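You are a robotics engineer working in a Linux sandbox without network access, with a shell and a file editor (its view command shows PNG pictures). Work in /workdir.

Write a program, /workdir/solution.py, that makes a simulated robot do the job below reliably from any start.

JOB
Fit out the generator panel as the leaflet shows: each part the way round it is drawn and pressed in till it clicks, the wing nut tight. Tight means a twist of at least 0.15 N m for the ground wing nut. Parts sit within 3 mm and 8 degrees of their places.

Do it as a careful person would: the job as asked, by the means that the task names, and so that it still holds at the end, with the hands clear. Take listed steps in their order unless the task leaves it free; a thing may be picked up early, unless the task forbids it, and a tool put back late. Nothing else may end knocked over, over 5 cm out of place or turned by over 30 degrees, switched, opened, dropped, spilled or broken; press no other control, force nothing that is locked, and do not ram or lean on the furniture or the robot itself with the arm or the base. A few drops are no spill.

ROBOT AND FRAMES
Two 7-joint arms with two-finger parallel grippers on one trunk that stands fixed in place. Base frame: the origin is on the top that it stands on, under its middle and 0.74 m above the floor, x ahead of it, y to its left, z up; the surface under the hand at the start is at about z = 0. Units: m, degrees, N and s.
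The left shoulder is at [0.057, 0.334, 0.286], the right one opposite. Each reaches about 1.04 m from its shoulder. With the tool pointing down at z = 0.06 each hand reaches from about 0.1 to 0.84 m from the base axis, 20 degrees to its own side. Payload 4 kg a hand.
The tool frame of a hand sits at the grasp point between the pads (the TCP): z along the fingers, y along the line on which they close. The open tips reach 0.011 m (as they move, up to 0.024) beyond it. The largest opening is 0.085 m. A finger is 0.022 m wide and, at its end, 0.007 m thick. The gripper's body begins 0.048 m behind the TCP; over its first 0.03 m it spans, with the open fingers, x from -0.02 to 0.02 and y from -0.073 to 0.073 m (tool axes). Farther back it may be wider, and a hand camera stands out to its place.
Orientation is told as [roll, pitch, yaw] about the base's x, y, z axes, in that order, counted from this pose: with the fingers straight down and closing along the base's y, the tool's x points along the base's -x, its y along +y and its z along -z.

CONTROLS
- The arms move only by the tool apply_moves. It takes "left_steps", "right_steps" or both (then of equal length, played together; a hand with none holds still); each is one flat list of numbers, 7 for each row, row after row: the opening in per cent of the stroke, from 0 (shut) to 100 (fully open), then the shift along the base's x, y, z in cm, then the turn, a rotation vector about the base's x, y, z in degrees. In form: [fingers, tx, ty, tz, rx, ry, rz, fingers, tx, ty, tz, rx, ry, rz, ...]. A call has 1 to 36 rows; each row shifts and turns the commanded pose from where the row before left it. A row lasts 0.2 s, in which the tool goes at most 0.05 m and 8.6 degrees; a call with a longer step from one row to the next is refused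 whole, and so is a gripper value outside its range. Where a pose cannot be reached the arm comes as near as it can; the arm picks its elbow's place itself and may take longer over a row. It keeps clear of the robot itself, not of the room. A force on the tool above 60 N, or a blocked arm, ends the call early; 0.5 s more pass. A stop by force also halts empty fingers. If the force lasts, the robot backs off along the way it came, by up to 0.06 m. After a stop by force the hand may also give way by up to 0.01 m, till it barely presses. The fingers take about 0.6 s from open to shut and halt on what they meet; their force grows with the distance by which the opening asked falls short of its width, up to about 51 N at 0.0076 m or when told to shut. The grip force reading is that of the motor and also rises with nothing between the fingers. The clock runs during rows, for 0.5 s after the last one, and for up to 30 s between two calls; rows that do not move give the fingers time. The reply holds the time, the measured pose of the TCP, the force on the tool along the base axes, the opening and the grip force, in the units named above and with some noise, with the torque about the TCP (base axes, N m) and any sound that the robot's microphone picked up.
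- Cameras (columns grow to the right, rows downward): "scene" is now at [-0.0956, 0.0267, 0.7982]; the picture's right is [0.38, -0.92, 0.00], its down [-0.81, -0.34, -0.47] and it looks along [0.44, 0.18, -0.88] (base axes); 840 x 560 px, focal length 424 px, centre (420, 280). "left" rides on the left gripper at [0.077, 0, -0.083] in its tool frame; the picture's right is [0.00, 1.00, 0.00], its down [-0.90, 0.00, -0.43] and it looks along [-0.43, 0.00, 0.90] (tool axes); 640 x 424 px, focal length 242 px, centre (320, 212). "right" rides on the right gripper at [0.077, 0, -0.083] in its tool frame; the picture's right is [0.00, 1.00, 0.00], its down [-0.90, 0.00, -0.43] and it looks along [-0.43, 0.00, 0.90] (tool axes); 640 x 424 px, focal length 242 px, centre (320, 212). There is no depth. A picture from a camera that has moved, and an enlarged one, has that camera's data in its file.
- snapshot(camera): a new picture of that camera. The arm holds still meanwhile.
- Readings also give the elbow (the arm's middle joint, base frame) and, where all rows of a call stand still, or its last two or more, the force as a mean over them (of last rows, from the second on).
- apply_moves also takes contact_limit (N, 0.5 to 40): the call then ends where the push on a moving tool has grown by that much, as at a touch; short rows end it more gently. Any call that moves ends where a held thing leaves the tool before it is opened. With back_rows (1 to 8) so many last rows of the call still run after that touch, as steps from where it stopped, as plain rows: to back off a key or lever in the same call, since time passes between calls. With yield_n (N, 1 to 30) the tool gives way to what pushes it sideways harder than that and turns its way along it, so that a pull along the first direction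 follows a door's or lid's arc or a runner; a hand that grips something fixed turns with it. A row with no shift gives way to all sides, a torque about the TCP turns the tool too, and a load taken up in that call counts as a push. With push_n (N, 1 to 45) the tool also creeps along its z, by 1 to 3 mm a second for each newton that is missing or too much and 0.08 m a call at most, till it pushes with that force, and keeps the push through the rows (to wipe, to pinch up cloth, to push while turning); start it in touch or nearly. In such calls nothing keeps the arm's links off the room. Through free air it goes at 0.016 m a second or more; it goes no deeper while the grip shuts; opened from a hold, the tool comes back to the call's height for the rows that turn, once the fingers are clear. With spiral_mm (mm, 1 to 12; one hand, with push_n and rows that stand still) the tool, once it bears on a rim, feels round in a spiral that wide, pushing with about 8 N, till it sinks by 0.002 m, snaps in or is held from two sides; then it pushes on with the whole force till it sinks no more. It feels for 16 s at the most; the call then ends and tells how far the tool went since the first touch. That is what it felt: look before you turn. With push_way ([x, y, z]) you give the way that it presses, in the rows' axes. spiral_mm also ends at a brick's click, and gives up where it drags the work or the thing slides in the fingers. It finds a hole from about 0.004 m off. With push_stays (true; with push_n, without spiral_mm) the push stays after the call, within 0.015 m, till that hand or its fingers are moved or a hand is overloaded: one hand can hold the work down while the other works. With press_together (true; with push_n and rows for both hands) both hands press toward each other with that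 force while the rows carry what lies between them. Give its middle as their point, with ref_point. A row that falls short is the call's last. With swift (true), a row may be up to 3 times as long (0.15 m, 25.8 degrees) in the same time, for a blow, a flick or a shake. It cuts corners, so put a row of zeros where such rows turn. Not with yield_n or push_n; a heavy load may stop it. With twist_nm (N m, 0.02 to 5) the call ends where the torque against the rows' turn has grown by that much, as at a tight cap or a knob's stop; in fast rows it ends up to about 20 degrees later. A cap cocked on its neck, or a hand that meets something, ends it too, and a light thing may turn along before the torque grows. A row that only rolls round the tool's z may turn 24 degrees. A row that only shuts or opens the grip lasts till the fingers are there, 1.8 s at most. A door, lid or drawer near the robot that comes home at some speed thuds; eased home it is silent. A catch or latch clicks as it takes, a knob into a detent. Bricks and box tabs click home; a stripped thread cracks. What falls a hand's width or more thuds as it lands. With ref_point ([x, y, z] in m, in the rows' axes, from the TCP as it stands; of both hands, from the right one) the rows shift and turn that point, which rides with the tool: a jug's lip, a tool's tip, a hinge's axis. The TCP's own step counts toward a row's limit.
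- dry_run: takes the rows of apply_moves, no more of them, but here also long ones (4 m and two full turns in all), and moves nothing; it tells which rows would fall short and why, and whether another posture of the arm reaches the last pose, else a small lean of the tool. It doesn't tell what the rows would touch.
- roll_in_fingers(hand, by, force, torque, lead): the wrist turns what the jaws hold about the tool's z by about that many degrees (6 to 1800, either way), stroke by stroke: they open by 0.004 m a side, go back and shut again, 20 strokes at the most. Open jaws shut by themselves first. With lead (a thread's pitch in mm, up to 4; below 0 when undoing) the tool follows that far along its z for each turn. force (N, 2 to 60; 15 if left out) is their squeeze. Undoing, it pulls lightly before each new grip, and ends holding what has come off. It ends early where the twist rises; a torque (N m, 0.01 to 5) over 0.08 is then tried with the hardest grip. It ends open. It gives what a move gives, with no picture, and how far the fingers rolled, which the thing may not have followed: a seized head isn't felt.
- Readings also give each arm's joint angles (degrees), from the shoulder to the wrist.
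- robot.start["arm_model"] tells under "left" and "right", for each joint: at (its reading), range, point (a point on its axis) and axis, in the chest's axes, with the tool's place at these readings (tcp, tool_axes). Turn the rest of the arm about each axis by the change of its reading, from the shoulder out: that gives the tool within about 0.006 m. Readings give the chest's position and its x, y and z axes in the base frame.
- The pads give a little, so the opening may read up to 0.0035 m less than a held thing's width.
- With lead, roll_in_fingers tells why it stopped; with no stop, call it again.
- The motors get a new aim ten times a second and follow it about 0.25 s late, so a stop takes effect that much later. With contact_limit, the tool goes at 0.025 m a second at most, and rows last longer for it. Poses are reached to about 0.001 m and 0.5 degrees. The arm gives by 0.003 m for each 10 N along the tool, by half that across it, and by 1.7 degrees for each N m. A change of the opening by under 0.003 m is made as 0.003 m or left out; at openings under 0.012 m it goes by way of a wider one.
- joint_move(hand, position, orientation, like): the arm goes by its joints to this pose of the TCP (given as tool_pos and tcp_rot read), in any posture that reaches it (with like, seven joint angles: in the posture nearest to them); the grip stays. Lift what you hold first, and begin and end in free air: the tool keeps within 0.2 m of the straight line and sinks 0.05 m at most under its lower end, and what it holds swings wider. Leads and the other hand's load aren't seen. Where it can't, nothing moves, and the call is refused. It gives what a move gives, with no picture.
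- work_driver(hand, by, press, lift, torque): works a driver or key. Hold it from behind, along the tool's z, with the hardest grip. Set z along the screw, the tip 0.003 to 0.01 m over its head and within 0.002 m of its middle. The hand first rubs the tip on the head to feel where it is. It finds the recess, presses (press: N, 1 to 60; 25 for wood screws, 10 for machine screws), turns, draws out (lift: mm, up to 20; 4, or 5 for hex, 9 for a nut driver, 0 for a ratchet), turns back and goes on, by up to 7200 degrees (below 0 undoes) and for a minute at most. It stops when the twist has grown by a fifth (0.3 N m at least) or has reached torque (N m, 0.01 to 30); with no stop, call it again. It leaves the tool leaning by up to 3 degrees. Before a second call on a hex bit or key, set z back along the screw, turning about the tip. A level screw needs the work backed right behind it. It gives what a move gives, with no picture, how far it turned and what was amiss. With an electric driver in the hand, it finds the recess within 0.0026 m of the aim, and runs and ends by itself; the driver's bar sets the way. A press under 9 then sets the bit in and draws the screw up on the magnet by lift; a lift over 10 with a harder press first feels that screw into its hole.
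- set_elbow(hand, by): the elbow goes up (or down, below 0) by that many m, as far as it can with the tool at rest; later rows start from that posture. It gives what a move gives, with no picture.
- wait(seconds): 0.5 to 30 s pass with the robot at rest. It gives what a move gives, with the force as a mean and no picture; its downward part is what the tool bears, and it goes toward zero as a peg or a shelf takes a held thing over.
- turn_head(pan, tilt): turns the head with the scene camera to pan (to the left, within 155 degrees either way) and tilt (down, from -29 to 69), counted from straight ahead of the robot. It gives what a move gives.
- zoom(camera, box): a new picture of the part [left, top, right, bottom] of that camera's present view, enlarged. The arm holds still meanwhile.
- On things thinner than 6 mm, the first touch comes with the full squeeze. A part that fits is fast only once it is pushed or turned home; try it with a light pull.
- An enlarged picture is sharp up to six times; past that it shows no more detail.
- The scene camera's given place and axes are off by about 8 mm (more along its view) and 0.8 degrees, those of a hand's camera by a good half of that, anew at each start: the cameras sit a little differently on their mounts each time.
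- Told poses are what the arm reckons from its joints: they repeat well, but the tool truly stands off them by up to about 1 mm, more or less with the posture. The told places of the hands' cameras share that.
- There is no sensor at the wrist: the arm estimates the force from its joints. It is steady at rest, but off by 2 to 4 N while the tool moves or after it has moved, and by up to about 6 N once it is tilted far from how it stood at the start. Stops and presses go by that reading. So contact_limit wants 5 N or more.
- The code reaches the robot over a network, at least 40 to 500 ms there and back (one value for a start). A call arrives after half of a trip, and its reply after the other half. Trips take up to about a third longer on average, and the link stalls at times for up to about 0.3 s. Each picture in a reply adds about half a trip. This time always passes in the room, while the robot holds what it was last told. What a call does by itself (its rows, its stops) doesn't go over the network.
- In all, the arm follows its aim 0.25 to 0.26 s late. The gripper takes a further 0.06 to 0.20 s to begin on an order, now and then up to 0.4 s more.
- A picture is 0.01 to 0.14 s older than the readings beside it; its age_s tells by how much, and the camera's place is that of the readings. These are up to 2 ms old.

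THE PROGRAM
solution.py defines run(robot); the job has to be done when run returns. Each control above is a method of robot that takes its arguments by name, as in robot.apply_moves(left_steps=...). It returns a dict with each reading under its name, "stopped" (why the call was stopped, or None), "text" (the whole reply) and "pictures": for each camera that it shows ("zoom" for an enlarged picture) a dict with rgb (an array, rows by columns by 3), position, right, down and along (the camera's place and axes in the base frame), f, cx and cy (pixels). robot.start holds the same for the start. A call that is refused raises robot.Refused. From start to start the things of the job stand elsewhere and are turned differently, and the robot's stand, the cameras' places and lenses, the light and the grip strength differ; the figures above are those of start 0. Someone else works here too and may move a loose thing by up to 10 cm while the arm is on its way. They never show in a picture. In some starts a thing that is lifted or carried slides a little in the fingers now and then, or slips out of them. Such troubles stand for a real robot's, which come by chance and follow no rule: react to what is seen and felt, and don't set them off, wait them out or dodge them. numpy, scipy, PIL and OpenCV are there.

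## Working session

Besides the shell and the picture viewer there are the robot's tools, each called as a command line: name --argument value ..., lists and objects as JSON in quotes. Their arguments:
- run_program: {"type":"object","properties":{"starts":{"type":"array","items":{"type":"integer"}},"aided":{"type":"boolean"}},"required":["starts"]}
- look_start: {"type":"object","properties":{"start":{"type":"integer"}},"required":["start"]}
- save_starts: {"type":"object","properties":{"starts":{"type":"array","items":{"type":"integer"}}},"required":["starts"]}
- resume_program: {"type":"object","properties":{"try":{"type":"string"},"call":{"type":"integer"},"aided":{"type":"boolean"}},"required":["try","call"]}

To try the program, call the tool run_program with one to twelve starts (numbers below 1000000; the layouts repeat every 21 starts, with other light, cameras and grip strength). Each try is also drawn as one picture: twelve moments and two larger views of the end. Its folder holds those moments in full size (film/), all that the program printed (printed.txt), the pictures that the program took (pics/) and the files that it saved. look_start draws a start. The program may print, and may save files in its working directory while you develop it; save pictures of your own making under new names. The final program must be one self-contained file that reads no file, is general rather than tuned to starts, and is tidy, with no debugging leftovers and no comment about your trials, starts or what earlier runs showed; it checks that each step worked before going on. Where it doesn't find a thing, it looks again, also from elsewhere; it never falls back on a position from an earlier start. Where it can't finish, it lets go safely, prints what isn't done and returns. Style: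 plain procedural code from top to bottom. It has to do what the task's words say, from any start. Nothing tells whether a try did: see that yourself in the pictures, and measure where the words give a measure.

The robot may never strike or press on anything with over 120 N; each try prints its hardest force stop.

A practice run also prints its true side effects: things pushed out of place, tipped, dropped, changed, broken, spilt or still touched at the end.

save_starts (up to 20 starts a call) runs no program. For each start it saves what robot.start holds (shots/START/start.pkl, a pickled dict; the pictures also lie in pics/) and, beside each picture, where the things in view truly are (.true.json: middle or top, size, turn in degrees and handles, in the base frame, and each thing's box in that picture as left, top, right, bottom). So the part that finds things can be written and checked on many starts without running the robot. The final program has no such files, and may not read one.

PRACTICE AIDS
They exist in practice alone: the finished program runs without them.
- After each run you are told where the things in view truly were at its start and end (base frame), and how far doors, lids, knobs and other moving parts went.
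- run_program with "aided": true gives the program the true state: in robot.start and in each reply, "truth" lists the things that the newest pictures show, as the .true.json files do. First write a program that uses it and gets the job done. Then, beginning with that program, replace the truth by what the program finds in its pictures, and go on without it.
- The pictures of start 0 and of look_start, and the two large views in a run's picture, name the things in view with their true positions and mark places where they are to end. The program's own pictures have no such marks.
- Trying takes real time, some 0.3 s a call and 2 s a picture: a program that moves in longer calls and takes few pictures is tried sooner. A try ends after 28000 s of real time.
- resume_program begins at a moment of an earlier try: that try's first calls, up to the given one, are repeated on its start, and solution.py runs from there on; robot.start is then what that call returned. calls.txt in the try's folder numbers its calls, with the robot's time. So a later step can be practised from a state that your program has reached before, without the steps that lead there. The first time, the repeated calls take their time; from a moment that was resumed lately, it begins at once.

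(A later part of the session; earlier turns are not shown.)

```bash
cd /workdir; cat dev/src/a_geometry.py dev/src/b_models.py
```

```text
"""Fit out the generator panel as its leaflet shows.

The panel, the leaflet and the parts are found by laying models of their shapes over the pictures.
Each part is picked up, stood upright on the table first where need be, measured in the fingers,
set into its place and pressed until it clicks; the wing nut is run down and tightened.

Poses are 4 x 4 matrices in the base frame, in metres.  The models are written in millimetres.
"""
import itertools

import cv2
import numpy as np
from scipy import ndimage
from scipy.optimize import least_squares
from scipy.sparse.csgraph import shortest_path
from scipy.spatial import ConvexHull
from scipy.spatial.transform import Rotation

# ---------------------------------------------------------------- geometry

MM = 0.001
X, Y, Z = np.eye(3)
inverse = np.linalg.inv


def length(v):
    return np.linalg.norm(v, axis=-1)


def unit(v):
    v = np.asarray(v, float)
    return v / np.maximum(length(v), 1e-12)[..., None]


def frame(rotation=np.eye(3), position=(0, 0, 0)):
    pose = np.eye(4)
    pose[:3, :3], pose[:3, 3] = rotation, position
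    return pose


def shift(*position):
    return frame(position=position)


def turn(axis, degrees):
    return frame(Rotation.from_rotvec(unit(axis) * np.radians(degrees)).as_matrix())


def carry(pose, points):
    """The points of a thing, as they lie when it has this pose."""
    return np.asarray(points) @ pose[:3, :3].T + pose[:3, 3]


def nudged(pose, step):
    """The pose after a shift (step[:3]) and a turn (step[3:], radians) along its own axes."""
    return pose @ frame(Rotation.from_rotvec(step[3:]).as_matrix(), step[:3])


def rotation_between(first, second):
    """The rotation vector, in degrees about the base's axes, that takes one pose to the other."""
    return Rotation.from_matrix(second[:3, :3] @ first[:3, :3].T).as_rotvec(degrees=True)


def lean_of(axis):
    """Degrees between an axis and straight up."""
    return np.degrees(np.arccos(np.clip(axis[..., 2], -1, 1)))


# ---------------------------------------------------------------- shapes

def oblong(width, depth, x=0, y=0):
    return np.array([[1, 1], [-1, 1], [-1, -1], [1, -1]]) * [width / 2, depth / 2] + [x, y]


def circle(diameter, x=0, y=0, corners=32):
    angles = (np.arange(corners) + 0.5) * 2 * np.pi / corners
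    return np.c_[np.cos(angles), np.sin(angles)] * diameter / 2 + [x, y]


def layer(outline, z):
    return np.c_[outline, np.broadcast_to(z, len(outline))]


def solid(colour, *layers):
    """A convex piece: its corners, its face planes, and its edges with the normals beside them."""
    corners = np.vstack(layers) * MM
    hull = ConvexHull(corners)
    edges = []
    for face, plane, beside in zip(hull.simplices, hull.equations, hull.neighbors):
        for k, other in enumerate(hull.equations[beside]):
            if plane[:3] @ other[:3] < 0.99999 and tuple(plane) < tuple(other):
                edges.append([*corners[np.delete(face, k)], plane[:3], other[:3], plane[:3] + other[:3]])
    return dict(colour=colour, corners=corners, edges=edges, planes=np.unique(hull.equations.round(6), axis=0))


def block(colour, width, depth, low, high, bevel):
    return solid(colour, *[layer(oblong(width - 2 * bevel, depth - 2 * bevel), z) for z in (low, high)],
                 *[layer(outline, z) for z in (low + bevel, high - bevel)
                   for outline in (oblong(width, depth - 2 * bevel), oblong(width - 2 * bevel, depth))])


def drum(colour, diameter, low, high, bevel, x=0, y=0):
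    return solid(colour, *[layer(circle(diameter - 2 * bevel, x, y), z) for z in (low, high)],
                 *[layer(circle(diameter, x, y), z) for z in (low + bevel, high - bevel)])


def mark(colour, outline, z):
    """Something flat that is printed on a top face, or the mouth of a bore."""
    corners = layer(outline, z + 0.1) * MM
    return dict(colour=colour, corners=corners, planes=None,
                edges=[[a, b, Z, -Z, np.cross(b - a, Z)] for a, b in zip(corners, np.roll(corners, -1, axis=0))])


def wrapping(corners):
    """A convex piece with few faces that encloses these points."""
    ways = [way for way in itertools.product((-1, 0, 1), repeat=3) if way[2]]
    ways = unit(np.vstack([ways, carry(turn(Z, 11.25), layer(circle(2, corners=16), 0))]))
    return dict(corners=corners, planes=np.c_[ways, -(corners @ ways.T).max(0)])


def placed(piece, pose=np.eye(4), margin=0.0):
    """A convex piece as it stands in the room, grown by the margin."""
    corners = carry(pose, piece["corners"])
    middle = (corners.min(0) + corners.max(0)) / 2
    return dict(planes=piece["planes"] @ inverse(pose) - [0, 0, 0, margin], middle=middle,
                radius=1.2 * length(corners - middle).max() + 2 * margin)


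def model(pieces, spacing=1.2 * MM):
    """Gather pieces, and set points along all their edges for the pictures to be searched at."""
    rows = []
    for index, piece in enumerate(pieces):
        darker = (piece["colour"] == "dark") - (piece["colour"] == "pale")
        for a, b, first, second, outward in piece["edges"]:
            count = max(1, int(length(b - a) / spacing))
            rows += [[*(a + (b - a) * (k + 0.5) / count), *unit(b - a), *first, *second, *unit(outward),
                      length(b - a) / count, darker, index] for k in range(count)]
    rows = np.array(rows)
    corners = np.vstack([piece["corners"] for piece in pieces])
    return dict(pieces=pieces, points=rows[:, 0:3], along=rows[:, 3:6], first=rows[:, 6:9], second=rows[:, 9:12],
                outward=rows[:, 12:15], span=rows[:, 15], darker=rows[:, 16], owner=rows[:, 17].astype(int),
                corners=corners, middle=(corners.min(0) + corners.max(0)) / 2, half=np.ptp(corners, axis=0) / 2)


# ---------------------------------------------------------------- the things of the job
# A part's origin is the middle of the face that it sits on once it is fitted, and its axes are then
# the panel's: x to the reader's right, y away from the reader, z up.

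def shank(size, depth):
    """The dark body that goes through the plate, with its lead-in."""
    if len(size) == 1:
        outline, end = circle(size[0]), circle(size[0] - 3.5)
    else:
        outline, end = oblong(*size), oblong(*(np.array(size) - 4.4 * np.eye(2)[np.argmax(size)]))
    return solid("dark", layer(outline, 0), layer(outline, 2.2 - depth), layer(end, -depth))


def curved_slot(bearing):
    angles = np.radians(bearing + np.linspace(-24.2, 24.2, 5))
    ways = np.c_[np.cos(angles), np.sin(angles)]
    return np.vstack([13.8 * ways, 10.85 * ways[::-1]])


def wing(side):
    profile = [(5.5, 2), (14, 5.7), (17, 13), (15, 17), (9, 17), (5.5, 9.3)]
    return solid("warm", *[np.array([[side * x, y, z] for x, z in profile]) for y in (-1.7, 1.7)])


def resting_poses(corners, alike):
    """The ways in which a part can lie still on a level top, upright first, each at height zero."""
    hull = ConvexHull(corners)
    centre = (corners.min(0) + corners.max(0)) / 2
    bearings = range(0, 360 // alike, 90) if alike else [0]
    poses = []
    for down in [-Z, *[turn(Z, bearing)[:3, 0] for bearing in bearings], Z]:
        facing = hull.equations[:, :3] @ down
        met = -(hull.equations[:, :3] @ centre + hull.equations[:, 3]) / np.maximum(facing, 1e-6)
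        rotation = Rotation.align_vectors([-Z], [hull.equations[met.argmin(), :3]])[0].as_matrix()
        poses.append(frame(rotation, -Z * (corners @ rotation[2]).min()))
    return poses


def kind(pieces, body, alike, knob=(0, 0)):
    """A kind of part.  Its first piece is the flange, by which it is held.

    body is the size of what goes through the plate, alike how often it looks the same in a full turn
    (0: always), knob the size of a control on it that the fingers must not press."""
    shape = model(pieces)
    flange = pieces[0]["corners"]
    return dict(shape, body=body, alike=alike, knob=np.array(knob) * MM, rests=resting_poses(shape["corners"], alike),
                hull=wrapping(shape["corners"]), width=np.ptp(flange, axis=0)[:2], height=flange[:, 2].max(),
                depth=-shape["corners"][:, 2].min())


def pilot_light(colour):
    return kind([drum(colour, 22, 0, 13, 1), shank([16], 12)], [16], 0)


KINDS = {
    "ground collar": kind([drum("warm", 17.5, 0, 9, 0.6), mark("any", circle(8.6), 9)], [], 0),
    "ground wing nut": kind([drum("warm", 17, 0, 9, 1), wing(1), wing(-1), mark("any", circle(6.7), 9)], [], 2),
    "hour meter": kind([block("any", 50, 28, 0, 11.2, 1.3), shank([44, 22], 20),
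                        mark("pale", oblong(41.7, 12, 0, 3.35), 11.3), mark("warm", oblong(41.7, 4.6, 0, -7.5), 11.3)],
                       [44, 22], 1),
    "volt meter": kind([block("dark", 48, 48, 0, 11.2, 1.25), shank([42, 42], 23.5),
                        mark("pale", oblong(40.2, 29.6, 0, 5.25), 11.2)], [42, 42], 1),
    "engine switch": kind([block("dark", 28, 34, 0, 9, 1.25), shank([22, 28], 17.7),
                           solid("warm", layer(oblong(18.2, 24.1), 9), layer(oblong(18.2, 24.1), [17, 17, 11, 11]))],
                          [22, 28], 1, knob=(18.2, 24.1)),
    "green pilot light": pilot_light("green"),
    "orange pilot light": pilot_light("warm"),
    "square outlet": kind([block("pale", 40, 40, 0, 11.2, 1.25), shank([34, 34], 21.7),
                           mark("dark", oblong(2.7, 10.4, -6.4, 4.3), 11.2), mark("dark", oblong(2.7, 8.5, 6.4, 4.3), 11.2),
                           mark("dark", circle(7.6, 0, -7.85), 11.2)], [34, 34], 1),
    "reset breaker": kind([block("dark", 22, 34, 0, 10.2, 1.2), shank([16, 28], 17.7), drum("pale", 11, 9, 17, 1.2)],
                          [16, 28], 2, knob=(11, 11)),
    "round outlet": kind([drum("blue", 50, 0, 12.3, 1.2), shank([44], 24.3), mark("pale", circle(40.8), 12.3),
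                          *[mark("dark", curved_slot(bearing), 12.3) for bearing in (90, 210, 330)]], [44], 3),
    "accessory port": kind([drum("any", 31, 0, 11, 0.5), shank([25], 22), mark("any", circle(21.4), 10.9)], [25], 0),
    "dust cap": kind([drum("dark", 27, 0, 11, 1.1), shank([18], 7)], [], 0),
}

# The leaflet's steps in their order: the part, and its seat from the middle of the plate's top (mm).
STEPS = [
    ("ground collar", (153.8, 36, 3)),
    ("ground wing nut", (153.8, 36, 12)),
    ("hour meter", (-20, 36, 0)),
    ("volt meter", (-95, 36, 0)),
    ("engine switch", (-160, 36, 0)),
    ("green pilot light", (42, 36, 0)),
    ("orange pilot light", (89, 36, 0)),
    ("square outlet", (-155, -36, 0)),
    ("square outlet", (-90, -36, 0)),
    ("reset breaker", (-35, -36, 0)),
    ("reset breaker", (89, -36, 0)),
    ("round outlet", (27, -36, 0)),
    ("accessory port", (148, -36, 0)),
    ("dust cap", (148, -36, 11)),
]
PLATE_HEIGHT, STUD_HEIGHT, THREAD_PITCH = 42 * MM, 23 * MM, 1.25 * MM


def rim(outline, side):
    """An edge of the plate's top: round a hole (side 1) or round the plate (side -1)."""
    corners = layer(outline, 0) * MM
    edges = [(a, b, unit(np.cross(b - a, Z))) for a, b in zip(corners, np.roll(corners, -1, axis=0))]
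    return dict(colour="any", corners=corners, planes=None, edges=[[a, b, Z, -side * out, out] for a, b, out in edges])


def hole(name, seat):
    size = np.array(KINDS[name]["body"]) + 0.8
    return circle(size[0], *seat[:2]) if len(size) == 1 else oblong(*size, *seat[:2])


HOLES = {step: hole(*step) for step in STEPS if KINDS[step[0]]["body"]}
PLATE = model([rim(oblong(380, 160), -1), *[rim(outline, 1) for outline in HOLES.values()]], 2.5 * MM)
FIXTURE = [solid("any", *[layer(oblong(384, 172), z) for z in (-42, 0)]),
           solid("any", *[layer(oblong(444, 176), z) for z in (-42, -29)]),
           drum("any", 7, 0, 23, 1, *STEPS[0][1][:2])]

# The leaflet is a card that stands like a tent; its origin is the middle of its foot.
LEAFLET = solid("pale", *[np.array([[x, 0, 0], [x, 146, 263], [x, 195, 0]]) for x in (-210, 210)])
LEAFLET_CORNERS = np.array([[210, 0, 0], [210, 146, 263], [-210, 146, 263], [-210, 0, 0]]) * MM
LEAFLET_FACE = model([dict(colour="pale", corners=LEAFLET_CORNERS, planes=None,
                           edges=[[a, b, -Y, Y, (a + b) / 2 - LEAFLET_CORNERS.mean(0)]
                                  for a, b in zip(LEAFLET_CORNERS, np.roll(LEAFLET_CORNERS, -1, axis=0))])], 5 * MM)
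```

```bash
cd /workdir; cat dev/src/c_fit.py dev/src/d_room.py
```

```text
# ---------------------------------------------------------------- laying a model over a picture

def project(view, points):
    local = (np.asarray(points) - view["pose"][:3, 3]) @ view["pose"][:3, :3]
    return local[..., :2] / np.maximum(local[..., 2:], 1e-3) * view["f"] + view["centre"]


def point_under(view, pixels, height):
    """Where the rays through pixels come down to this height."""
    slopes = (np.asarray(pixels) - view["centre"]) / view["f"]
    rays = slopes @ view["pose"][:3, :2].T + view["pose"][:3, 2]
    return view["pose"][:3, 3] + rays * (height - view["pose"][2, 3]) / np.minimum(rays[..., 2:], -1e-3)


def in_picture(view, points, border=0):
    pixels = project(view, points)
    return ((pixels > border) & (pixels < np.array(view["image"].shape[1::-1]) - border)).all(-1)


def pixel_size(view, point):
    return np.maximum((point - view["pose"][:3, 3]) @ view["pose"][:3, 2], 0.02) / view["f"]


def sample(image, pixels):
    """The image's values at an array (rows x columns x 2) of places."""
    return cv2.remap(image, (pixels - 0.5).astype(np.float32), None, cv2.INTER_LINEAR, borderMode=cv2.BORDER_REPLICATE)


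def hidden_by(planes, eye, points):
    """Which points a convex piece hides from the eye."""
    outside = points @ planes[:, :3].T + planes[:, 3] + 0.05 * MM
    rate = unit(eye - points) @ planes[:, :3].T
    crossing = -outside / np.where(np.abs(rate) < 1e-9, 1e-9, rate)
    enter = np.where(rate <= -1e-9, crossing, 0).max(1)
    leave = np.minimum(np.where(rate > -1e-9, crossing, np.inf).min(1), length(eye - points))
    return leave > np.maximum(enter, 0)


def screened(screens, eye, points):
    """Which points any of these placed pieces hides from the eye."""
    hidden = np.zeros(len(points), bool)
    ways = unit(points - eye)
    for screen in screens:
        near = length(np.cross(ways, screen["middle"] - eye)) < screen["radius"]
        hidden[near] |= hidden_by(screen["planes"], eye, points[near])
    return hidden


def outline_points(shape, pose, view, screens=()):
    """Indices of the model's edge points that show as an outline or a marking in this view."""
    eye = carry(inverse(pose), view["pose"][:3, 3])
    sight = eye - shape["points"]
    chosen = np.flatnonzero(((sight * shape["first"]).sum(1) > 0) != ((sight * shape["second"]).sum(1) > 0))
    for index, piece in enumerate(shape["pieces"]):
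        if piece["planes"] is not None:
            chosen = chosen[(shape["owner"][chosen] == index) | ~hidden_by(piece["planes"], eye, shape["points"][chosen])]
    points = carry(pose, shape["points"][chosen])
    return chosen[in_picture(view, points, 4) & ~screened(screens, view["pose"][:3, 3], points)]


def seen_spans(shape, pose, view, chosen):
    """The length of outline that each of these points stands for, as foreshortened in the view."""
    sight = unit(carry(inverse(pose), view["pose"][:3, 3]) - shape["points"][chosen])
    return shape["span"][chosen] * length(np.cross(sight, shape["along"][chosen]))


def edge_profiles(shape, pose, view, chosen, reach):
    """Search the picture across each outline point, from reach pixels inside to as far outside.

    Returns the points' pixels, the outward directions, how clear an edge (0 to 1) lies at each
    step, and where exactly it lies."""
    points = carry(pose, shape["points"][chosen])
    pixels = project(view, points)
    along, outward = (unit(project(view, points + 0.1 * MM * shape[way][chosen] @ pose[:3, :3].T) - pixels)
                      for way in ("along", "outward"))
    across = along[:, ::-1] * [1, -1]
    across *= np.where((across * outward).sum(1) < 0, -1, 1)[:, None]
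    steps = np.arange(-reach - 2, reach + 3)
    line = pixels[:, None] + steps[:, None] * across[:, None]
    profile = sum(sample(view["image"], line + side * along[:, None]) for side in (-2, -1, 0, 1, 2)) / 5
    change = profile[:, 2:] - profile[:, :-2]
    slope = length(change)
    before, peak, after = slope[:, :-2], slope[:, 1:-1], slope[:, 2:]
    contrast = peak / np.sqrt(profile[:, 2:-2].mean(2) + 20)
    clear = np.where((peak >= before) & (peak > after), contrast ** 2 / (contrast ** 2 + 1), 0)
    clear *= 0.8 + 0.2 * np.minimum(contrast / 6, 1)
    clear[shape["darker"][chosen, None] * change[:, 1:-1].sum(2) < 0] *= 0.2
    exactly = steps[2:-2] + np.clip(0.5 * (before - after) / np.minimum(before - 2 * peak + after, -1e-3), -0.5, 0.5)
    return pixels, across, clear, exactly


def find_edges(shape, pose, view, chosen, slack):
    """The picture's edge next to each outline point: its place, its normal and how clear and near it is."""
    pixels, across, clear, exactly = edge_profiles(shape, pose, view, chosen, int(3 * slack))
    worth = clear * np.exp(-0.5 * (exactly / slack) ** 2)
    best = np.arange(len(chosen)), worth.argmax(1)
    return pixels + exactly[best][:, None] * across, across, worth[best]


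def outline_slopes(view, pivot, step, points, across):
    """How far each outline point moves outward in the picture for each of the six ways to nudge the pivot."""
    moved = [project(view, carry(nudged(pivot, step + one), points)) for one in [np.zeros(6), *1e-6 * np.eye(6)]]
    return ((moved[1:] - moved[0]) * across).sum(2).T * 1e6


def likeliest_step(clear, slopes, weights, centre, freedom, slack):
    """Try many steps at once and breed from the best: the step that lays most outline on clear edges."""
    random = np.random.default_rng(0)
    reach = clear.shape[1] // 2
    steps = np.vstack([np.zeros(6), centre + random.normal(size=(1500, 6)) * freedom])
    for width in np.geomspace(max(reach / 8, slack), slack, 5):
        taps = np.arange(-int(2 * width), int(2 * width) + 1)
        near = ndimage.grey_dilation(clear, structure=-0.25 * (taps[None] / width) ** 2)
        near[:, [0, -1]] = 0
        columns = np.clip(steps @ slopes.T + reach + 0.5, 0, 2 * reach).astype(int)
        worth = near[np.arange(len(near)), columns] @ weights - 0.01 * (((steps - centre) / freedom) ** 2).sum(1)
        best = steps[np.argsort(-worth)[:40]]
        spread = inverse(slopes.T @ (slopes * weights[:, None]) / (0.6 * width) ** 2 + np.diag(4 / freedom ** 2))
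        steps = np.vstack([best, np.repeat(best, 20, axis=0) + random.normal(size=(800, 6)) @ np.linalg.cholesky(spread).T])
    return best[0]


def fit(shape, pose, view, freedom, axes=np.eye(3), screens=()):
    """Move a model until its outline lies on the picture's edges.

    freedom tells how far off the pose may be along (mm) and about (degrees) the given axes.
    Returns the pose and the share of the outline that was met."""
    pivot = frame(axes, carry(pose, shape["middle"]))
    relative = inverse(pivot) @ pose
    freedom = np.maximum(freedom, 1e-3) * np.repeat([MM, np.radians(1)], 3)
    slack = max(1.0, 0.25 * MM / pixel_size(view, pivot[:3, 3]))
    step, met = np.zeros(6), 0.0
    for stage in range(7):
        chosen = outline_points(shape, pose, view, screens)
        if len(chosen) < 8:
            return pose, 0.0
        if stage < 2:
            chosen = chosen[::1 + len(chosen) // 250]
        found, across, worth = find_edges(shape, pose, view, chosen, slack)
        points = carry(relative, shape["points"][chosen])
        slopes = outline_slopes(view, pivot, step, points, across)
        weights = seen_spans(shape, pose, view, chosen)
        weights /= weights.sum()
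        met = worth @ weights
        if stage < 2:
            reach = int(np.clip(2.5 * np.percentile(length(slopes * freedom), 80), 3 * slack, 80))
            clear = edge_profiles(shape, pose, view, chosen, reach)[2]
            step = step + likeliest_step(clear, slopes, weights, -step, freedom, slack)
        elif stage < 6:
            miss = ((project(view, carry(pose, shape["points"][chosen])) - found) * across).sum(1)
            weights *= 60 * worth / slack ** 2
            step = step + np.linalg.solve(slopes.T @ (slopes * weights[:, None]) + np.diag(1 / freedom ** 2),
                                          -slopes.T @ (weights * miss) - step / freedom ** 2)
        pose = nudged(pivot, step) @ relative
    return pose, met


# ---------------------------------------------------------------- finding the panel, the wall and the leaflet

def view_of(picture, correction):
    axes = Rotation.from_matrix(np.c_[picture["right"], picture["down"], picture["along"]]).as_matrix()
    told = frame(axes, picture["position"])
    return dict(told=told, pose=nudged(told, correction), f=picture["f"], centre=np.array([picture["cx"], picture["cy"]]),
                image=cv2.GaussianBlur(np.asarray(picture["rgb"], np.float32), (0, 0), 0.7))


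def level_grid(middle, reach, step, height):
    x, y = np.meshgrid(*[np.arange(-reach, reach, step) + at for at in middle[:2]])
    return np.stack([x, y, np.full_like(x, height)], -1)


def yellowness(colours):
    return np.clip((colours[..., 1] - colours[..., 2]) / (colours.sum(-1) + 20) * 4, 0, 1)


def find_panel(view):
    """The pose of the middle of the plate's top, and the share of its outline that the view bears out."""
    step = 5 * MM
    grid = level_grid([0.2, 0], 1.0, step, PLATE_HEIGHT)
    yellow = yellowness(sample(view["image"], project(view, grid))) * in_picture(view, grid)
    matches = []
    for yaw in range(0, 180, 4):
        local = np.abs(carry(turn(Z, -yaw), level_grid([0, 0], 52 * step, step, 0)))[..., :2] / MM
        plate, beside = (local < [190, 80]).all(-1), (local < [250, 125]).all(-1) & (local > [215, 90]).any(-1)
        match = cv2.filter2D(yellow.astype(np.float32), -1, np.float32(plate / plate.sum() - beside / beside.sum()))
        matches.append((match.max(), yaw, grid.reshape(-1, 3)[match.argmax()]))
    _, yaw, middle = max(matches, key=lambda match: match[0])
    fits = [fit(PLATE, shift(*middle) @ turn(Z, yaw + half) @ shift(along * MM, 0, 0), view, [10, 8, 6, 1, 1, 2])
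            for half in (0, 180) for along in (-30, 0, 30)]
    pose, met = max(fits, key=lambda found: found[1])
    return levelled(pose, PLATE_HEIGHT), met


def levelled(pose, height):
    return shift(*pose[:2, 3], height) @ turn(Z, np.degrees(np.arctan2(pose[1, 0], pose[0, 0])))


def find_leaflet(view, panel):
    """The pose of the middle of the leaflet's foot, and the share of its outline that the view bears out."""
    white = np.log(view["image"].min(2) + 10)
    points, outward = LEAFLET_FACE["points"][::4], LEAFLET_FACE["outward"][::4]
    places = level_grid([0, 0.35], 0.4, 8 * MM, 0)[20:70].reshape(-1, 1, 3)
    matches = []
    for yaw in range(-24, 25, 3):
        inside, outside = (carry(levelled(panel, 0), places + carry(turn(Z, yaw), points + side * outward))
                           for side in (-7 * MM, 10 * MM))
        paler = sample(white, project(view, inside)) - sample(white, project(view, outside))
        match = (np.clip(paler, -0.2, 0.4) * in_picture(view, outside)).mean(1)
        matches.append((match.max(), levelled(panel, 0) @ shift(*places[match.argmax(), 0]) @ turn(Z, yaw)))
    fits = [fit(LEAFLET_FACE, pose, view, [8, 8, 4, 0.5, 0.5, 2]) for _, pose in sorted(matches, key=lambda m: -m[0])[:3]]
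    pose, met = max(fits, key=lambda found: found[1])
    return levelled(pose, 0), met


def find_wall(view, panel, leaflet):
    """How far behind the panel's middle the grey table meets the wooden wall, or None if that doesn't show."""
    grid = level_grid([0, 0.5], 0.8, 5 * MM, 0)[100:]
    points = carry(levelled(panel, 0), grid)
    hidden = screened([placed(LEAFLET, leaflet, 15 * MM)], view["pose"][:3, 3], points.reshape(-1, 3))
    seen = in_picture(view, points) & ~hidden.reshape(grid.shape[:2])
    wooden = yellowness(sample(view["image"], project(view, points))) > 0.35
    rise = ndimage.uniform_filter1d(((wooden[6:] * 1.0 - wooden[:-6]) * (seen[6:] & seen[:-6])).sum(1), 5)
    rows = np.flatnonzero((rise > max(15, 0.4 * rise.max())) & (rise == ndimage.maximum_filter1d(rise, 11)))
    return grid[rows[0] + 3, 0, 1] if len(rows) else None


def adjust_cameras(sightings, panel):
    """The panel's pose and each camera's error on its mount, from the plate's poses in several views."""
    corners = layer(oblong(380, 160), 0) * MM
    cameras = ("scene", *HANDS)
    doubt = np.repeat([[8 * MM, np.radians(0.8)], [5 * MM, np.radians(0.5)], [5 * MM, np.radians(0.5)]], 3, axis=1)

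    def unpack(values):
        return panel @ shift(*values[:2], 0) @ turn(Z, np.degrees(values[2])), dict(zip(cameras, values[3:].reshape(3, 6)))

    def misses(values):
        pose, errors = unpack(values)
        rows = [(carry(nudged(told, errors[camera]) @ seen, corners) - carry(pose, corners)).ravel()
                / (3 * MM if camera == "scene" else 0.7 * MM) for camera, told, seen in sightings]
        return np.concatenate([*rows, values[3:] / doubt.ravel()])
    return unpack(least_squares(misses, np.zeros(21), x_scale=MM, loss="soft_l1", f_scale=2).x)
```

```bash
cd /workdir; cat dev/src/e_arms.py dev/src/f_plan.py
```

```text
# ---------------------------------------------------------------- the arms and the room that they need

HANDS = ("left", "right")
POINTING_DOWN = np.diag([-1.0, 1, -1])
UPPER_ARM, FOREARM, WRIST_TO_TOOL = 0.4208, 0.3144, 0.3095
JOINT_SIGNS = {"left": np.array([-1, 1, 1, 1, 1, 1, 1]), "right": np.array([1, 1, -1, 1, -1, 1, -1])}
SWIVELS = np.radians(np.arange(-70, 71, 10))
WIDEST = 85 * MM
CAMERA_MOUNT = frame(Rotation.from_matrix(np.c_[Y, [-0.9026, 0, -0.4305], [-0.4305, 0, 0.9026]]).as_matrix(),
                     [0.077, 0, -0.083])
MAST = [drum("any", 94, 0, 80, 1), solid("any", *[layer(oblong(200, 56, -22), z) for z in (75, 110)]),
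        solid("any", layer(circle(36, corners=8), 100), layer(circle(90, -140, corners=8), 720)),
        solid("any", *[layer(circle(240, -150, corners=8), z) for z in (700, 900)])]


def arm_of(start, hand):
    """One arm's joint axes in the base frame, as they stand at the start's readings."""
    told = start["arm_model"][hand]
    chest = np.array(start["chest position"])
    points = np.array(told["point"]) + chest
    return dict(at=np.array(told["at"]), limits=np.array(told["range"]), points=points, axes=unit(told["axis"]),
                shoulder=np.array([*points[0, :2], points[1, 2]]), signs=JOINT_SIGNS[hand],
                tool=frame(Rotation.from_matrix(np.transpose(told["tool_axes"])).as_matrix(), told["tcp"] + chest))


def forward(arm, joints):
    """The tool's poses for rows of joint angles, with the places and axes of the joints."""
    pose = np.tile(np.eye(4), (len(joints), 1, 1))
    places, axes = [], []
    for point, axis, angles in zip(arm["points"], arm["axes"], np.radians(joints - arm["at"]).T):
        places.append(pose[:, :3, :3] @ point + pose[:, :3, 3])
        axes.append(pose[:, :3, :3] @ axis)
        link = np.tile(np.eye(4), (len(joints), 1, 1))
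        link[:, :3, :3] = Rotation.from_rotvec(angles[:, None] * axis).as_matrix()
        link[:, :3, 3] = point - link[:, :3, :3] @ point
        pose = pose @ link
    return pose @ arm["tool"], np.stack(places, 1), np.stack(axes, 1)


def ball_joint(rotations):
    return np.stack([np.arctan2(rotations[..., 1, 2], rotations[..., 0, 2]), np.arccos(np.clip(rotations[..., 2, 2], -1, 1)),
                     np.arctan2(rotations[..., 2, 1], -rotations[..., 2, 0])], -1)


def postures(arm, tools):
    """For each tool pose, joint angles for every swivel of the elbow and either bend of the wrist.

    The arm is taken to have a ball joint at its shoulder and its wrist.  Returns the angles, the
    elbows' places and how many degrees each posture has to spare (below zero where it can't be had)."""
    wrists = tools[:, None, :3, 3] - WRIST_TO_TOOL * tools[:, None, :3, 2]
    span = length(wrists - arm["shoulder"])[..., None]
    line = (wrists - arm["shoulder"]) / span
    along = np.minimum((UPPER_ARM ** 2 - FOREARM ** 2 + span ** 2) / (2 * span), UPPER_ARM - 1e-4)
    up = unit(Z - line * line[..., 2:])
    aside = np.cos(SWIVELS)[:, None] * up + np.sin(SWIVELS)[:, None] * np.cross(line, up)
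    elbows = arm["shoulder"] + along * line + np.sqrt(UPPER_ARM ** 2 - along ** 2) * aside
    upper, lower = unit(elbows - arm["shoulder"]), unit(wrists - elbows)
    hinge = unit(np.cross(upper, lower))
    upper_axes, lower_axes = (np.stack([np.cross(hinge, link), hinge, link], -1) for link in (upper, lower))
    bend = np.arccos(np.clip((upper * lower).sum(-1, keepdims=True), -1, 1))
    wrist = ball_joint(lower_axes.swapaxes(-1, -2) @ tools[:, None, :3, :3] * [-1, -1, 1])
    joints = np.concatenate([np.concatenate([ball_joint(upper_axes), bend, way], -1)
                             for way in (wrist, wrist * [1, -1, 1] + [np.pi, 0, np.pi])], 1)
    joints = (np.degrees(joints) * arm["signs"] + 180) % 360 - 180
    spare = np.minimum(joints - arm["limits"][:, 0], arm["limits"][:, 1] - joints) - [8, 0, 8, 0, 8, 0, 8]
    spare = np.minimum(spare.min(-1), np.minimum(joints[..., 3] - 16, np.abs(joints[..., 5]) - 6))
    return joints, np.tile(elbows, (1, 2, 1)), np.where(span[..., 0] < UPPER_ARM + FOREARM, spare, -1)


def exact_joints(arm, tool, joints):
    """The joint angles nearest to the given ones that put the real arm's tool at this pose."""
    for _ in range(4):
        (reached,), (places,), (axes,) = forward(arm, joints[None])
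        slopes = np.hstack([np.cross(axes, reached[:3, 3] - places), axes]).T
        miss = np.r_[tool[:3, 3] - reached[:3, 3], np.radians(rotation_between(reached, tool))]
        joints = joints + np.degrees(slopes.T @ np.linalg.solve(slopes @ slopes.T + 1e-5 * np.eye(6), miss))
    return joints


def tip_reach(gap):
    """How far the fingertips stand beyond the tool's origin at this opening."""
    return np.interp(gap, [0, 0.0206, 0.0427, 0.064, 0.085], [0.024, 0.0243, 0.0222, 0.0183, 0.0111])


def hand_balls(gap):
    """Balls (x, y, z, radius) in the tool's frame that make up the hand; the pads are marked by their corners."""
    inner, tip = gap / 2 / MM, tip_reach(gap) / MM
    knuckle = np.array([57 + inner / 6, -63 - inner / 2])
    ankle = np.array([inner + 24, tip - 52])
    balls = [[0, y, -68, 23] for y in (-20, 20)] + [[0, 0, z, 44] for z in (-105, -135, -170, -205, -240, -275)]
    balls += [[83, 0, -98, 22], [62, 0, -154, 22], [-42, 0, -100, 24], [0, 0, -310, 58]]
    for side in (1, -1):
        balls += [[x * 11, side * (inner + out), tip - back, 0] for x in (-1, 0, 1) for out, back in ((0, 0), (7, 0), (7, 14))]
        balls += [[x * 8, side * (inner + 14), tip - back, 0] for x in (-1, 1) for back in (7, 18, 30)]
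        balls += [[x * 7, side * y, z, 12] for x in (-1, 1)
                  for y, z in ((inner + 11, tip - 43), ankle, (ankle + knuckle) / 2, knuckle)]
        balls += [[62, side * 28, -154, 22]]
    return np.array(balls) * MM


def link_balls(shoulder, elbows, wrists):
    """Balls along the upper arm and the forearm."""
    shares = np.linspace(0.25, 1, 6)[:, None]
    elbows, wrists = elbows[..., None, :], wrists[..., None, :]
    middles = np.concatenate([shoulder + shares * (elbows - shoulder), elbows + (shares - 0.1) * (wrists - elbows)], -2)
    return np.concatenate([middles, np.full_like(middles[..., :1], 0.062)], -1)


def carry_balls(tools, balls):
    middles = balls[:, :3] @ tools[:, :3, :3].swapaxes(1, 2) + tools[:, None, :3, 3]
    return np.concatenate([middles, np.broadcast_to(balls[:, 3:], (*middles.shape[:2], 1))], -1)


def limb(first, last, radius):
    """A placed piece round the line between two points."""
    pose = frame(Rotation.align_vectors([last - first], [Z])[0].as_matrix(), first)
    return placed(wrapping(np.outer([0, length(last - first)], Z)), pose, radius)


def column(arm, margin):
    return limb(arm["shoulder"] * [1, 1, 0], arm["shoulder"], 48 * MM + margin)


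def arm_pieces(arm, joints, margin):
    """Placed pieces round an arm's links and the body of its hand."""
    (tool,), (places,), _ = forward(arm, np.array([joints]))
    return [limb(arm["shoulder"], places[3], 56 * MM + margin), limb(places[3], places[5], 52 * MM + margin),
            limb(places[5], carry(tool, [0, 0, -0.11]), 48 * MM + margin)]


def hand_piece(tool, margin):
    return placed(wrapping(np.array([[x * side, y, z] for side in (-0.65, 1) for x, z in ((20, 25), (105, -100), (85, -175))
                                     for y in (-75, 75)]) * MM), tool, margin)


def furniture(cell, margin):
    """What stands on the table besides the parts and the arms."""
    return [placed(LEAFLET, cell["leaflet"], 4 * margin), *[placed(piece, cell["panel"], margin) for piece in FIXTURE],
            *[placed(piece, margin=3 * margin) for piece in MAST]]


def part_pieces(cell, margin, without=None):
    return [placed(KINDS[part["name"]]["hull"], part["pose"], margin) for part in cell["parts"]
            if part is not without and part["state"] != "held"]


def barriers_for(cell, hand, without=None, headroom=0.0):
    """All that an arm has to keep off while the other one is parked; its own column comes first.

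    The table's back corners count as taken: other things are kept there."""
    other, table, wall = other_hand(hand), levelled(cell["panel"], 0), cell["wall"] / MM
    room = [(oblong(4000, 4000), -200, headroom / MM), (oblong(4000, 1000, 0, wall + 500), 0, 2000),
            *[(oblong(600, 240, x, wall - 120), 0, 215) for x in (-810, 810)]]
    parked = cell["parked"].get(other, joints_of(cell, other))
    return [column(cell["arms"][hand], 3 * MM), column(cell["arms"][other], 3 * MM),
            *[placed(solid("any", layer(outline, low), layer(outline, high)), table) for outline, low, high in room],
            *arm_pieces(cell["arms"][other], parked, 15 * MM),
            hand_piece(forward(cell["arms"][other], np.array([parked]))[0][0], 15 * MM),
            *furniture(cell, cell["doubt"]), *part_pieces(cell, 1 * MM, without)]


def gaps_to(barriers, balls):
    """The least gap between each barrier and each row of balls; 4 cm stands for anything more."""
    flat = balls.reshape(-1, 4)
    gaps = np.full((len(barriers), len(flat)), 0.04, np.float32)
    middles, radii = np.float32(flat[:, :3]), np.float32(flat[:, 3])
    squares = (middles ** 2).sum(1)
    for gap, barrier in zip(gaps, barriers):
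        middle, planes = np.float32(barrier["middle"]), np.float32(barrier["planes"])
        near = squares - 2 * middles @ middle + middle @ middle < (barrier["radius"] + radii + 0.04) ** 2
        gap[near] = np.minimum((planes[:, :3] @ middles[near].T + planes[:, 3:]).max(0) - radii[near], 0.04)
    return gaps.reshape(len(barriers), *balls.shape[:-1]).min(-1)


def way_costs(cell, hand, way, balls, barriers):
    """How awkward it is to take the tool along each of several ways, and the best joints to begin each with.

    way is a list of stations, each an array with one tool pose for each way.  The cost is infinite
    where the arm can't follow or where something would be touched."""
    arm = cell["arms"][hand]
    costs, starts = np.full(len(way[0]), np.inf), np.zeros((len(way[0]), 7))
    joints, elbows, spare = (np.array(values) for values in zip(*[postures(arm, tools) for tools in way]))
    spare = np.where(np.abs(np.diff(joints, axis=0)).max((0, 3), initial=0) < 55, spare.min(0), -1)
    left = np.flatnonzero(spare.max(1) > 0)
    if len(left):
        gaps = np.min([gaps_to(barriers, carry_balls(tools[left], balls)) for tools in way], axis=0)
        costs[left] = np.where(gaps.min(0) > 0, 1.5 * np.exp(-np.maximum(gaps, 0) / (6 * MM)).sum(0), np.inf)
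    which, posture = np.nonzero((spare > 0) & np.isfinite(costs)[:, None])
    if len(which):
        wrists = way[-1][which, :3, 3] - WRIST_TO_TOOL * way[-1][which, :3, 2]
        gaps = gaps_to(barriers[1:], link_balls(arm["shoulder"], elbows[-1, which, posture], wrists)).min(0)
        each = np.full(spare.shape, np.inf)
        each[which, posture] = np.where(gaps > 0, 3 * np.exp(-spare[which, posture] / 10) + 1 - gaps / 0.04, np.inf)
        each += np.tile(SWIVELS ** 2, 2) + (joints[0, ..., 6] / 150) ** 2 + np.abs(joints[0, ..., 4]) / 120
        costs, starts = costs + each.min(1), joints[0, np.arange(len(each)), each.argmin(1)]
    else:
        costs[:] = np.inf
    return costs, starts


def from_above(tools, rise):
    """The stations of a straight way down to these tool poses."""
    return [shift(0, 0, share * rise) @ tools for share in (1, 0.6, 0.3, 0)]


def swing_is_clear(arm, first, last, balls, barriers):
    """Whether the arm can go by its joints between two postures, with more room the farther it is from both."""
    tools, places, _ = forward(arm, np.linspace(first, last, int(np.abs(last - first).max() / 2.5) + 3))
    gaps = np.minimum(gaps_to(barriers, carry_balls(tools, balls)),
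                      gaps_to([barriers[1], *barriers[1:]], link_balls(arm["shoulder"], places[:, 3], places[:, 5])))
    track = tools[:, :3, 3]
    needed = np.minimum(*[gaps[:, [end]] - 4 * MM + 0.1 * length(track - track[end]) for end in (0, -1)])
    straight = length(track - np.linspace(track[0], track[-1], len(track))).max() < 0.16
    return (gaps > np.minimum(needed, 0.02)).all() and straight and track[:, 2].min() > track[[0, -1], 2].min() - 0.035


def find_route(cell, hand, goal, balls, barriers, seed):
    """Postures by which the arm gets to the goal's joints, or None: the shortest way through a random road map."""
    arm, start = cell["arms"][hand], joints_of(cell, hand)
    random = np.random.default_rng(seed)
    shares = np.clip(random.uniform(-0.2, 1.2, (300, 1)), 0, 1)
    stops = start + shares * (goal - start) + random.uniform(0, 1, (300, 1)) * random.normal(
        [0, -20, 0, 0, 0, 0, 0], [30, 15, 15, 20, 15, 20, 25], (300, 7))
    stops = np.clip(stops, arm["limits"][:, 0] + [6, 6, 6, 15, 6, 6, 6], arm["limits"][:, 1] - 6)
    tools, places, _ = forward(arm, stops)
    gaps = np.minimum(gaps_to(barriers, carry_balls(tools, balls)).min(0),
                      gaps_to(barriers[1:], link_balls(arm["shoulder"], places[:, 3], places[:, 5])).min(0))
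    stops = np.vstack([start, goal, stops[(gaps > 0.025) & (np.abs(stops[:, 5]) > 8)][:70]])
    effort = length((stops[:, None] - stops) * [1, 1, 1, 1, 0.6, 0.6, 0.4]) + 30
    checked = set()
    for _ in range(400):
        before = shortest_path(effort, method="D", indices=0, return_predecessors=True)[1]
        route = [1]
        while route[0] > 0:
            route.insert(0, before[route[0]])
        if route[0] < 0:
            break
        for leg in zip(route, route[1:]):
            if leg not in checked and not swing_is_clear(arm, *stops[list(leg)], balls, barriers):
                effort[leg] = effort[leg[::-1]] = np.inf
                break
            checked.add(leg)
        else:
            return stops[route[1:]]
    return None


# ---------------------------------------------------------------- moving

def ask(cell, control, **arguments):
    """Call one of the robot's controls and keep its readings and what it heard."""
    reply = getattr(cell["robot"], control)(**arguments)
    cell["readings"].update(reply)
    cell["heard"] += str(reply.get("heard") or "")
    return reply


def other_hand(hand):
    return HANDS[hand == HANDS[0]]


def joints_of(cell, hand):
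    return np.array(cell["readings"][f"{hand}_joint angles"])


def gap_of(cell, hand):
    return cell["readings"][f"{hand}_finger_gap"]


def tool_of(cell, hand):
    rotation = Rotation.from_euler("xyz", cell["readings"][f"{hand}_tcp_rot"], degrees=True)
    return frame(rotation.as_matrix() @ POINTING_DOWN, cell["readings"][f"{hand}_tool_pos"])


def play(cell, hand, rows, **options):
    """Run rows of shifts (m) and turns (degrees) with the hand's opening as last set."""
    opening = np.clip(100 * cell["openings"][hand] / WIDEST, 0, 100)
    steps = [float(value) for row in rows for value in (opening, *np.multiply(row, [100, 100, 100, 1, 1, 1]))]
    return ask(cell, "apply_moves", **{f"{hand}_steps": steps}, **options)


def still(count):
    return np.zeros((count, 6))


def set_fingers(cell, hand, gap):
    cell["openings"][hand] = gap
    play(cell, hand, still(1))


def glide(cell, hand, target, pace=20 * MM, **options):
    """Take the tool straight to a pose, at so much a row.  Tells whether nothing stopped it."""
    tool = tool_of(cell, hand)
    way = np.r_[target[:3, 3] - tool[:3, 3], rotation_between(tool, target)]
    count = int(np.clip(np.ceil(max(length(way[:3]) / pace, length(way[3:]) / 5)), 1, 36))
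    return not play(cell, hand, [way / count] * count, **options)["stopped"]


def lift(cell, hand, height):
    return glide(cell, hand, shift(0, 0, height) @ tool_of(cell, hand))


def loaded_hand(cell, hand):
    """The balls of the hand as it is now, with what it holds."""
    balls = hand_balls(gap_of(cell, hand))
    for part in cell["parts"]:
        if part["state"] == "held" and part["hand"] == hand:
            shape = KINDS[part["name"]]
            corners = shape["middle"] + shape["half"] * np.array(list(itertools.product((-1, 0, 1), repeat=3)))
            balls = np.vstack([balls, np.c_[carry(part["in_hand"], corners), np.zeros(27)]])
    return balls


def swing(cell, hand, goal):
    """Take the arm by its joints, well above the table, to the goal.  Tells whether it got there."""
    barriers = barriers_for(cell, hand, headroom=45 * MM)
    for seed in range(4):
        route = find_route(cell, hand, goal, loaded_hand(cell, hand), barriers, seed)
        if route is None:
            continue
        try:
            for joints, tool in zip(route, forward(cell["arms"][hand], route)[0]):
                angles = Rotation.from_matrix(tool[:3, :3] @ POINTING_DOWN).as_euler("xyz", degrees=True)
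                if ask(cell, "joint_move", hand=hand, position=tool[:3, 3].tolist(), orientation=angles.tolist(),
                       like=joints.tolist())["stopped"]:
                    return False
            return True
        except cell["robot"].Refused:
            continue
    return False


def park(cell, hand):
    """Fold an arm up, away from the work, unless it is so already."""
    if hand in cell["parked"] and np.abs(joints_of(cell, hand) - cell["parked"][hand]).max() < 15:
        return True
    arm = cell["arms"][hand]
    joints = np.array([[bearing, 8, 0, 100, 0, 72, 0] for bearing in range(-160, 161, 10)]) * arm["signs"] * 1.0
    tools, places, _ = forward(arm, joints)
    barriers = barriers_for(cell, hand)
    gaps = np.minimum(gaps_to(barriers, carry_balls(tools, hand_balls(WIDEST))).min(0),
                      gaps_to(barriers[1:], link_balls(arm["shoulder"], places[:, 3], places[:, 5])).min(0))
    apart = np.minimum(length(tools[:, :2, 3] - cell["panel"][:2, 3]), 0.62) + np.minimum(
        length(tools[:, :2, 3] - cell["arms"][other_hand(hand)]["shoulder"][:2]), 0.75)
    worth = apart - np.abs(joints[:, 0] - joints_of(cell, hand)[0]) / 1500 - (0.04 - gaps) * 30
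    cell["parked"][hand] = joints[worth.argmax()]
    return swing(cell, hand, cell["parked"][hand])


def travel(cell, hand, tool, joints):
    """Park the other arm, then take this one's tool to a pose in about the given posture."""
    return park(cell, other_hand(hand)) and swing(cell, hand, exact_joints(cell["arms"][hand], tool, joints))
```

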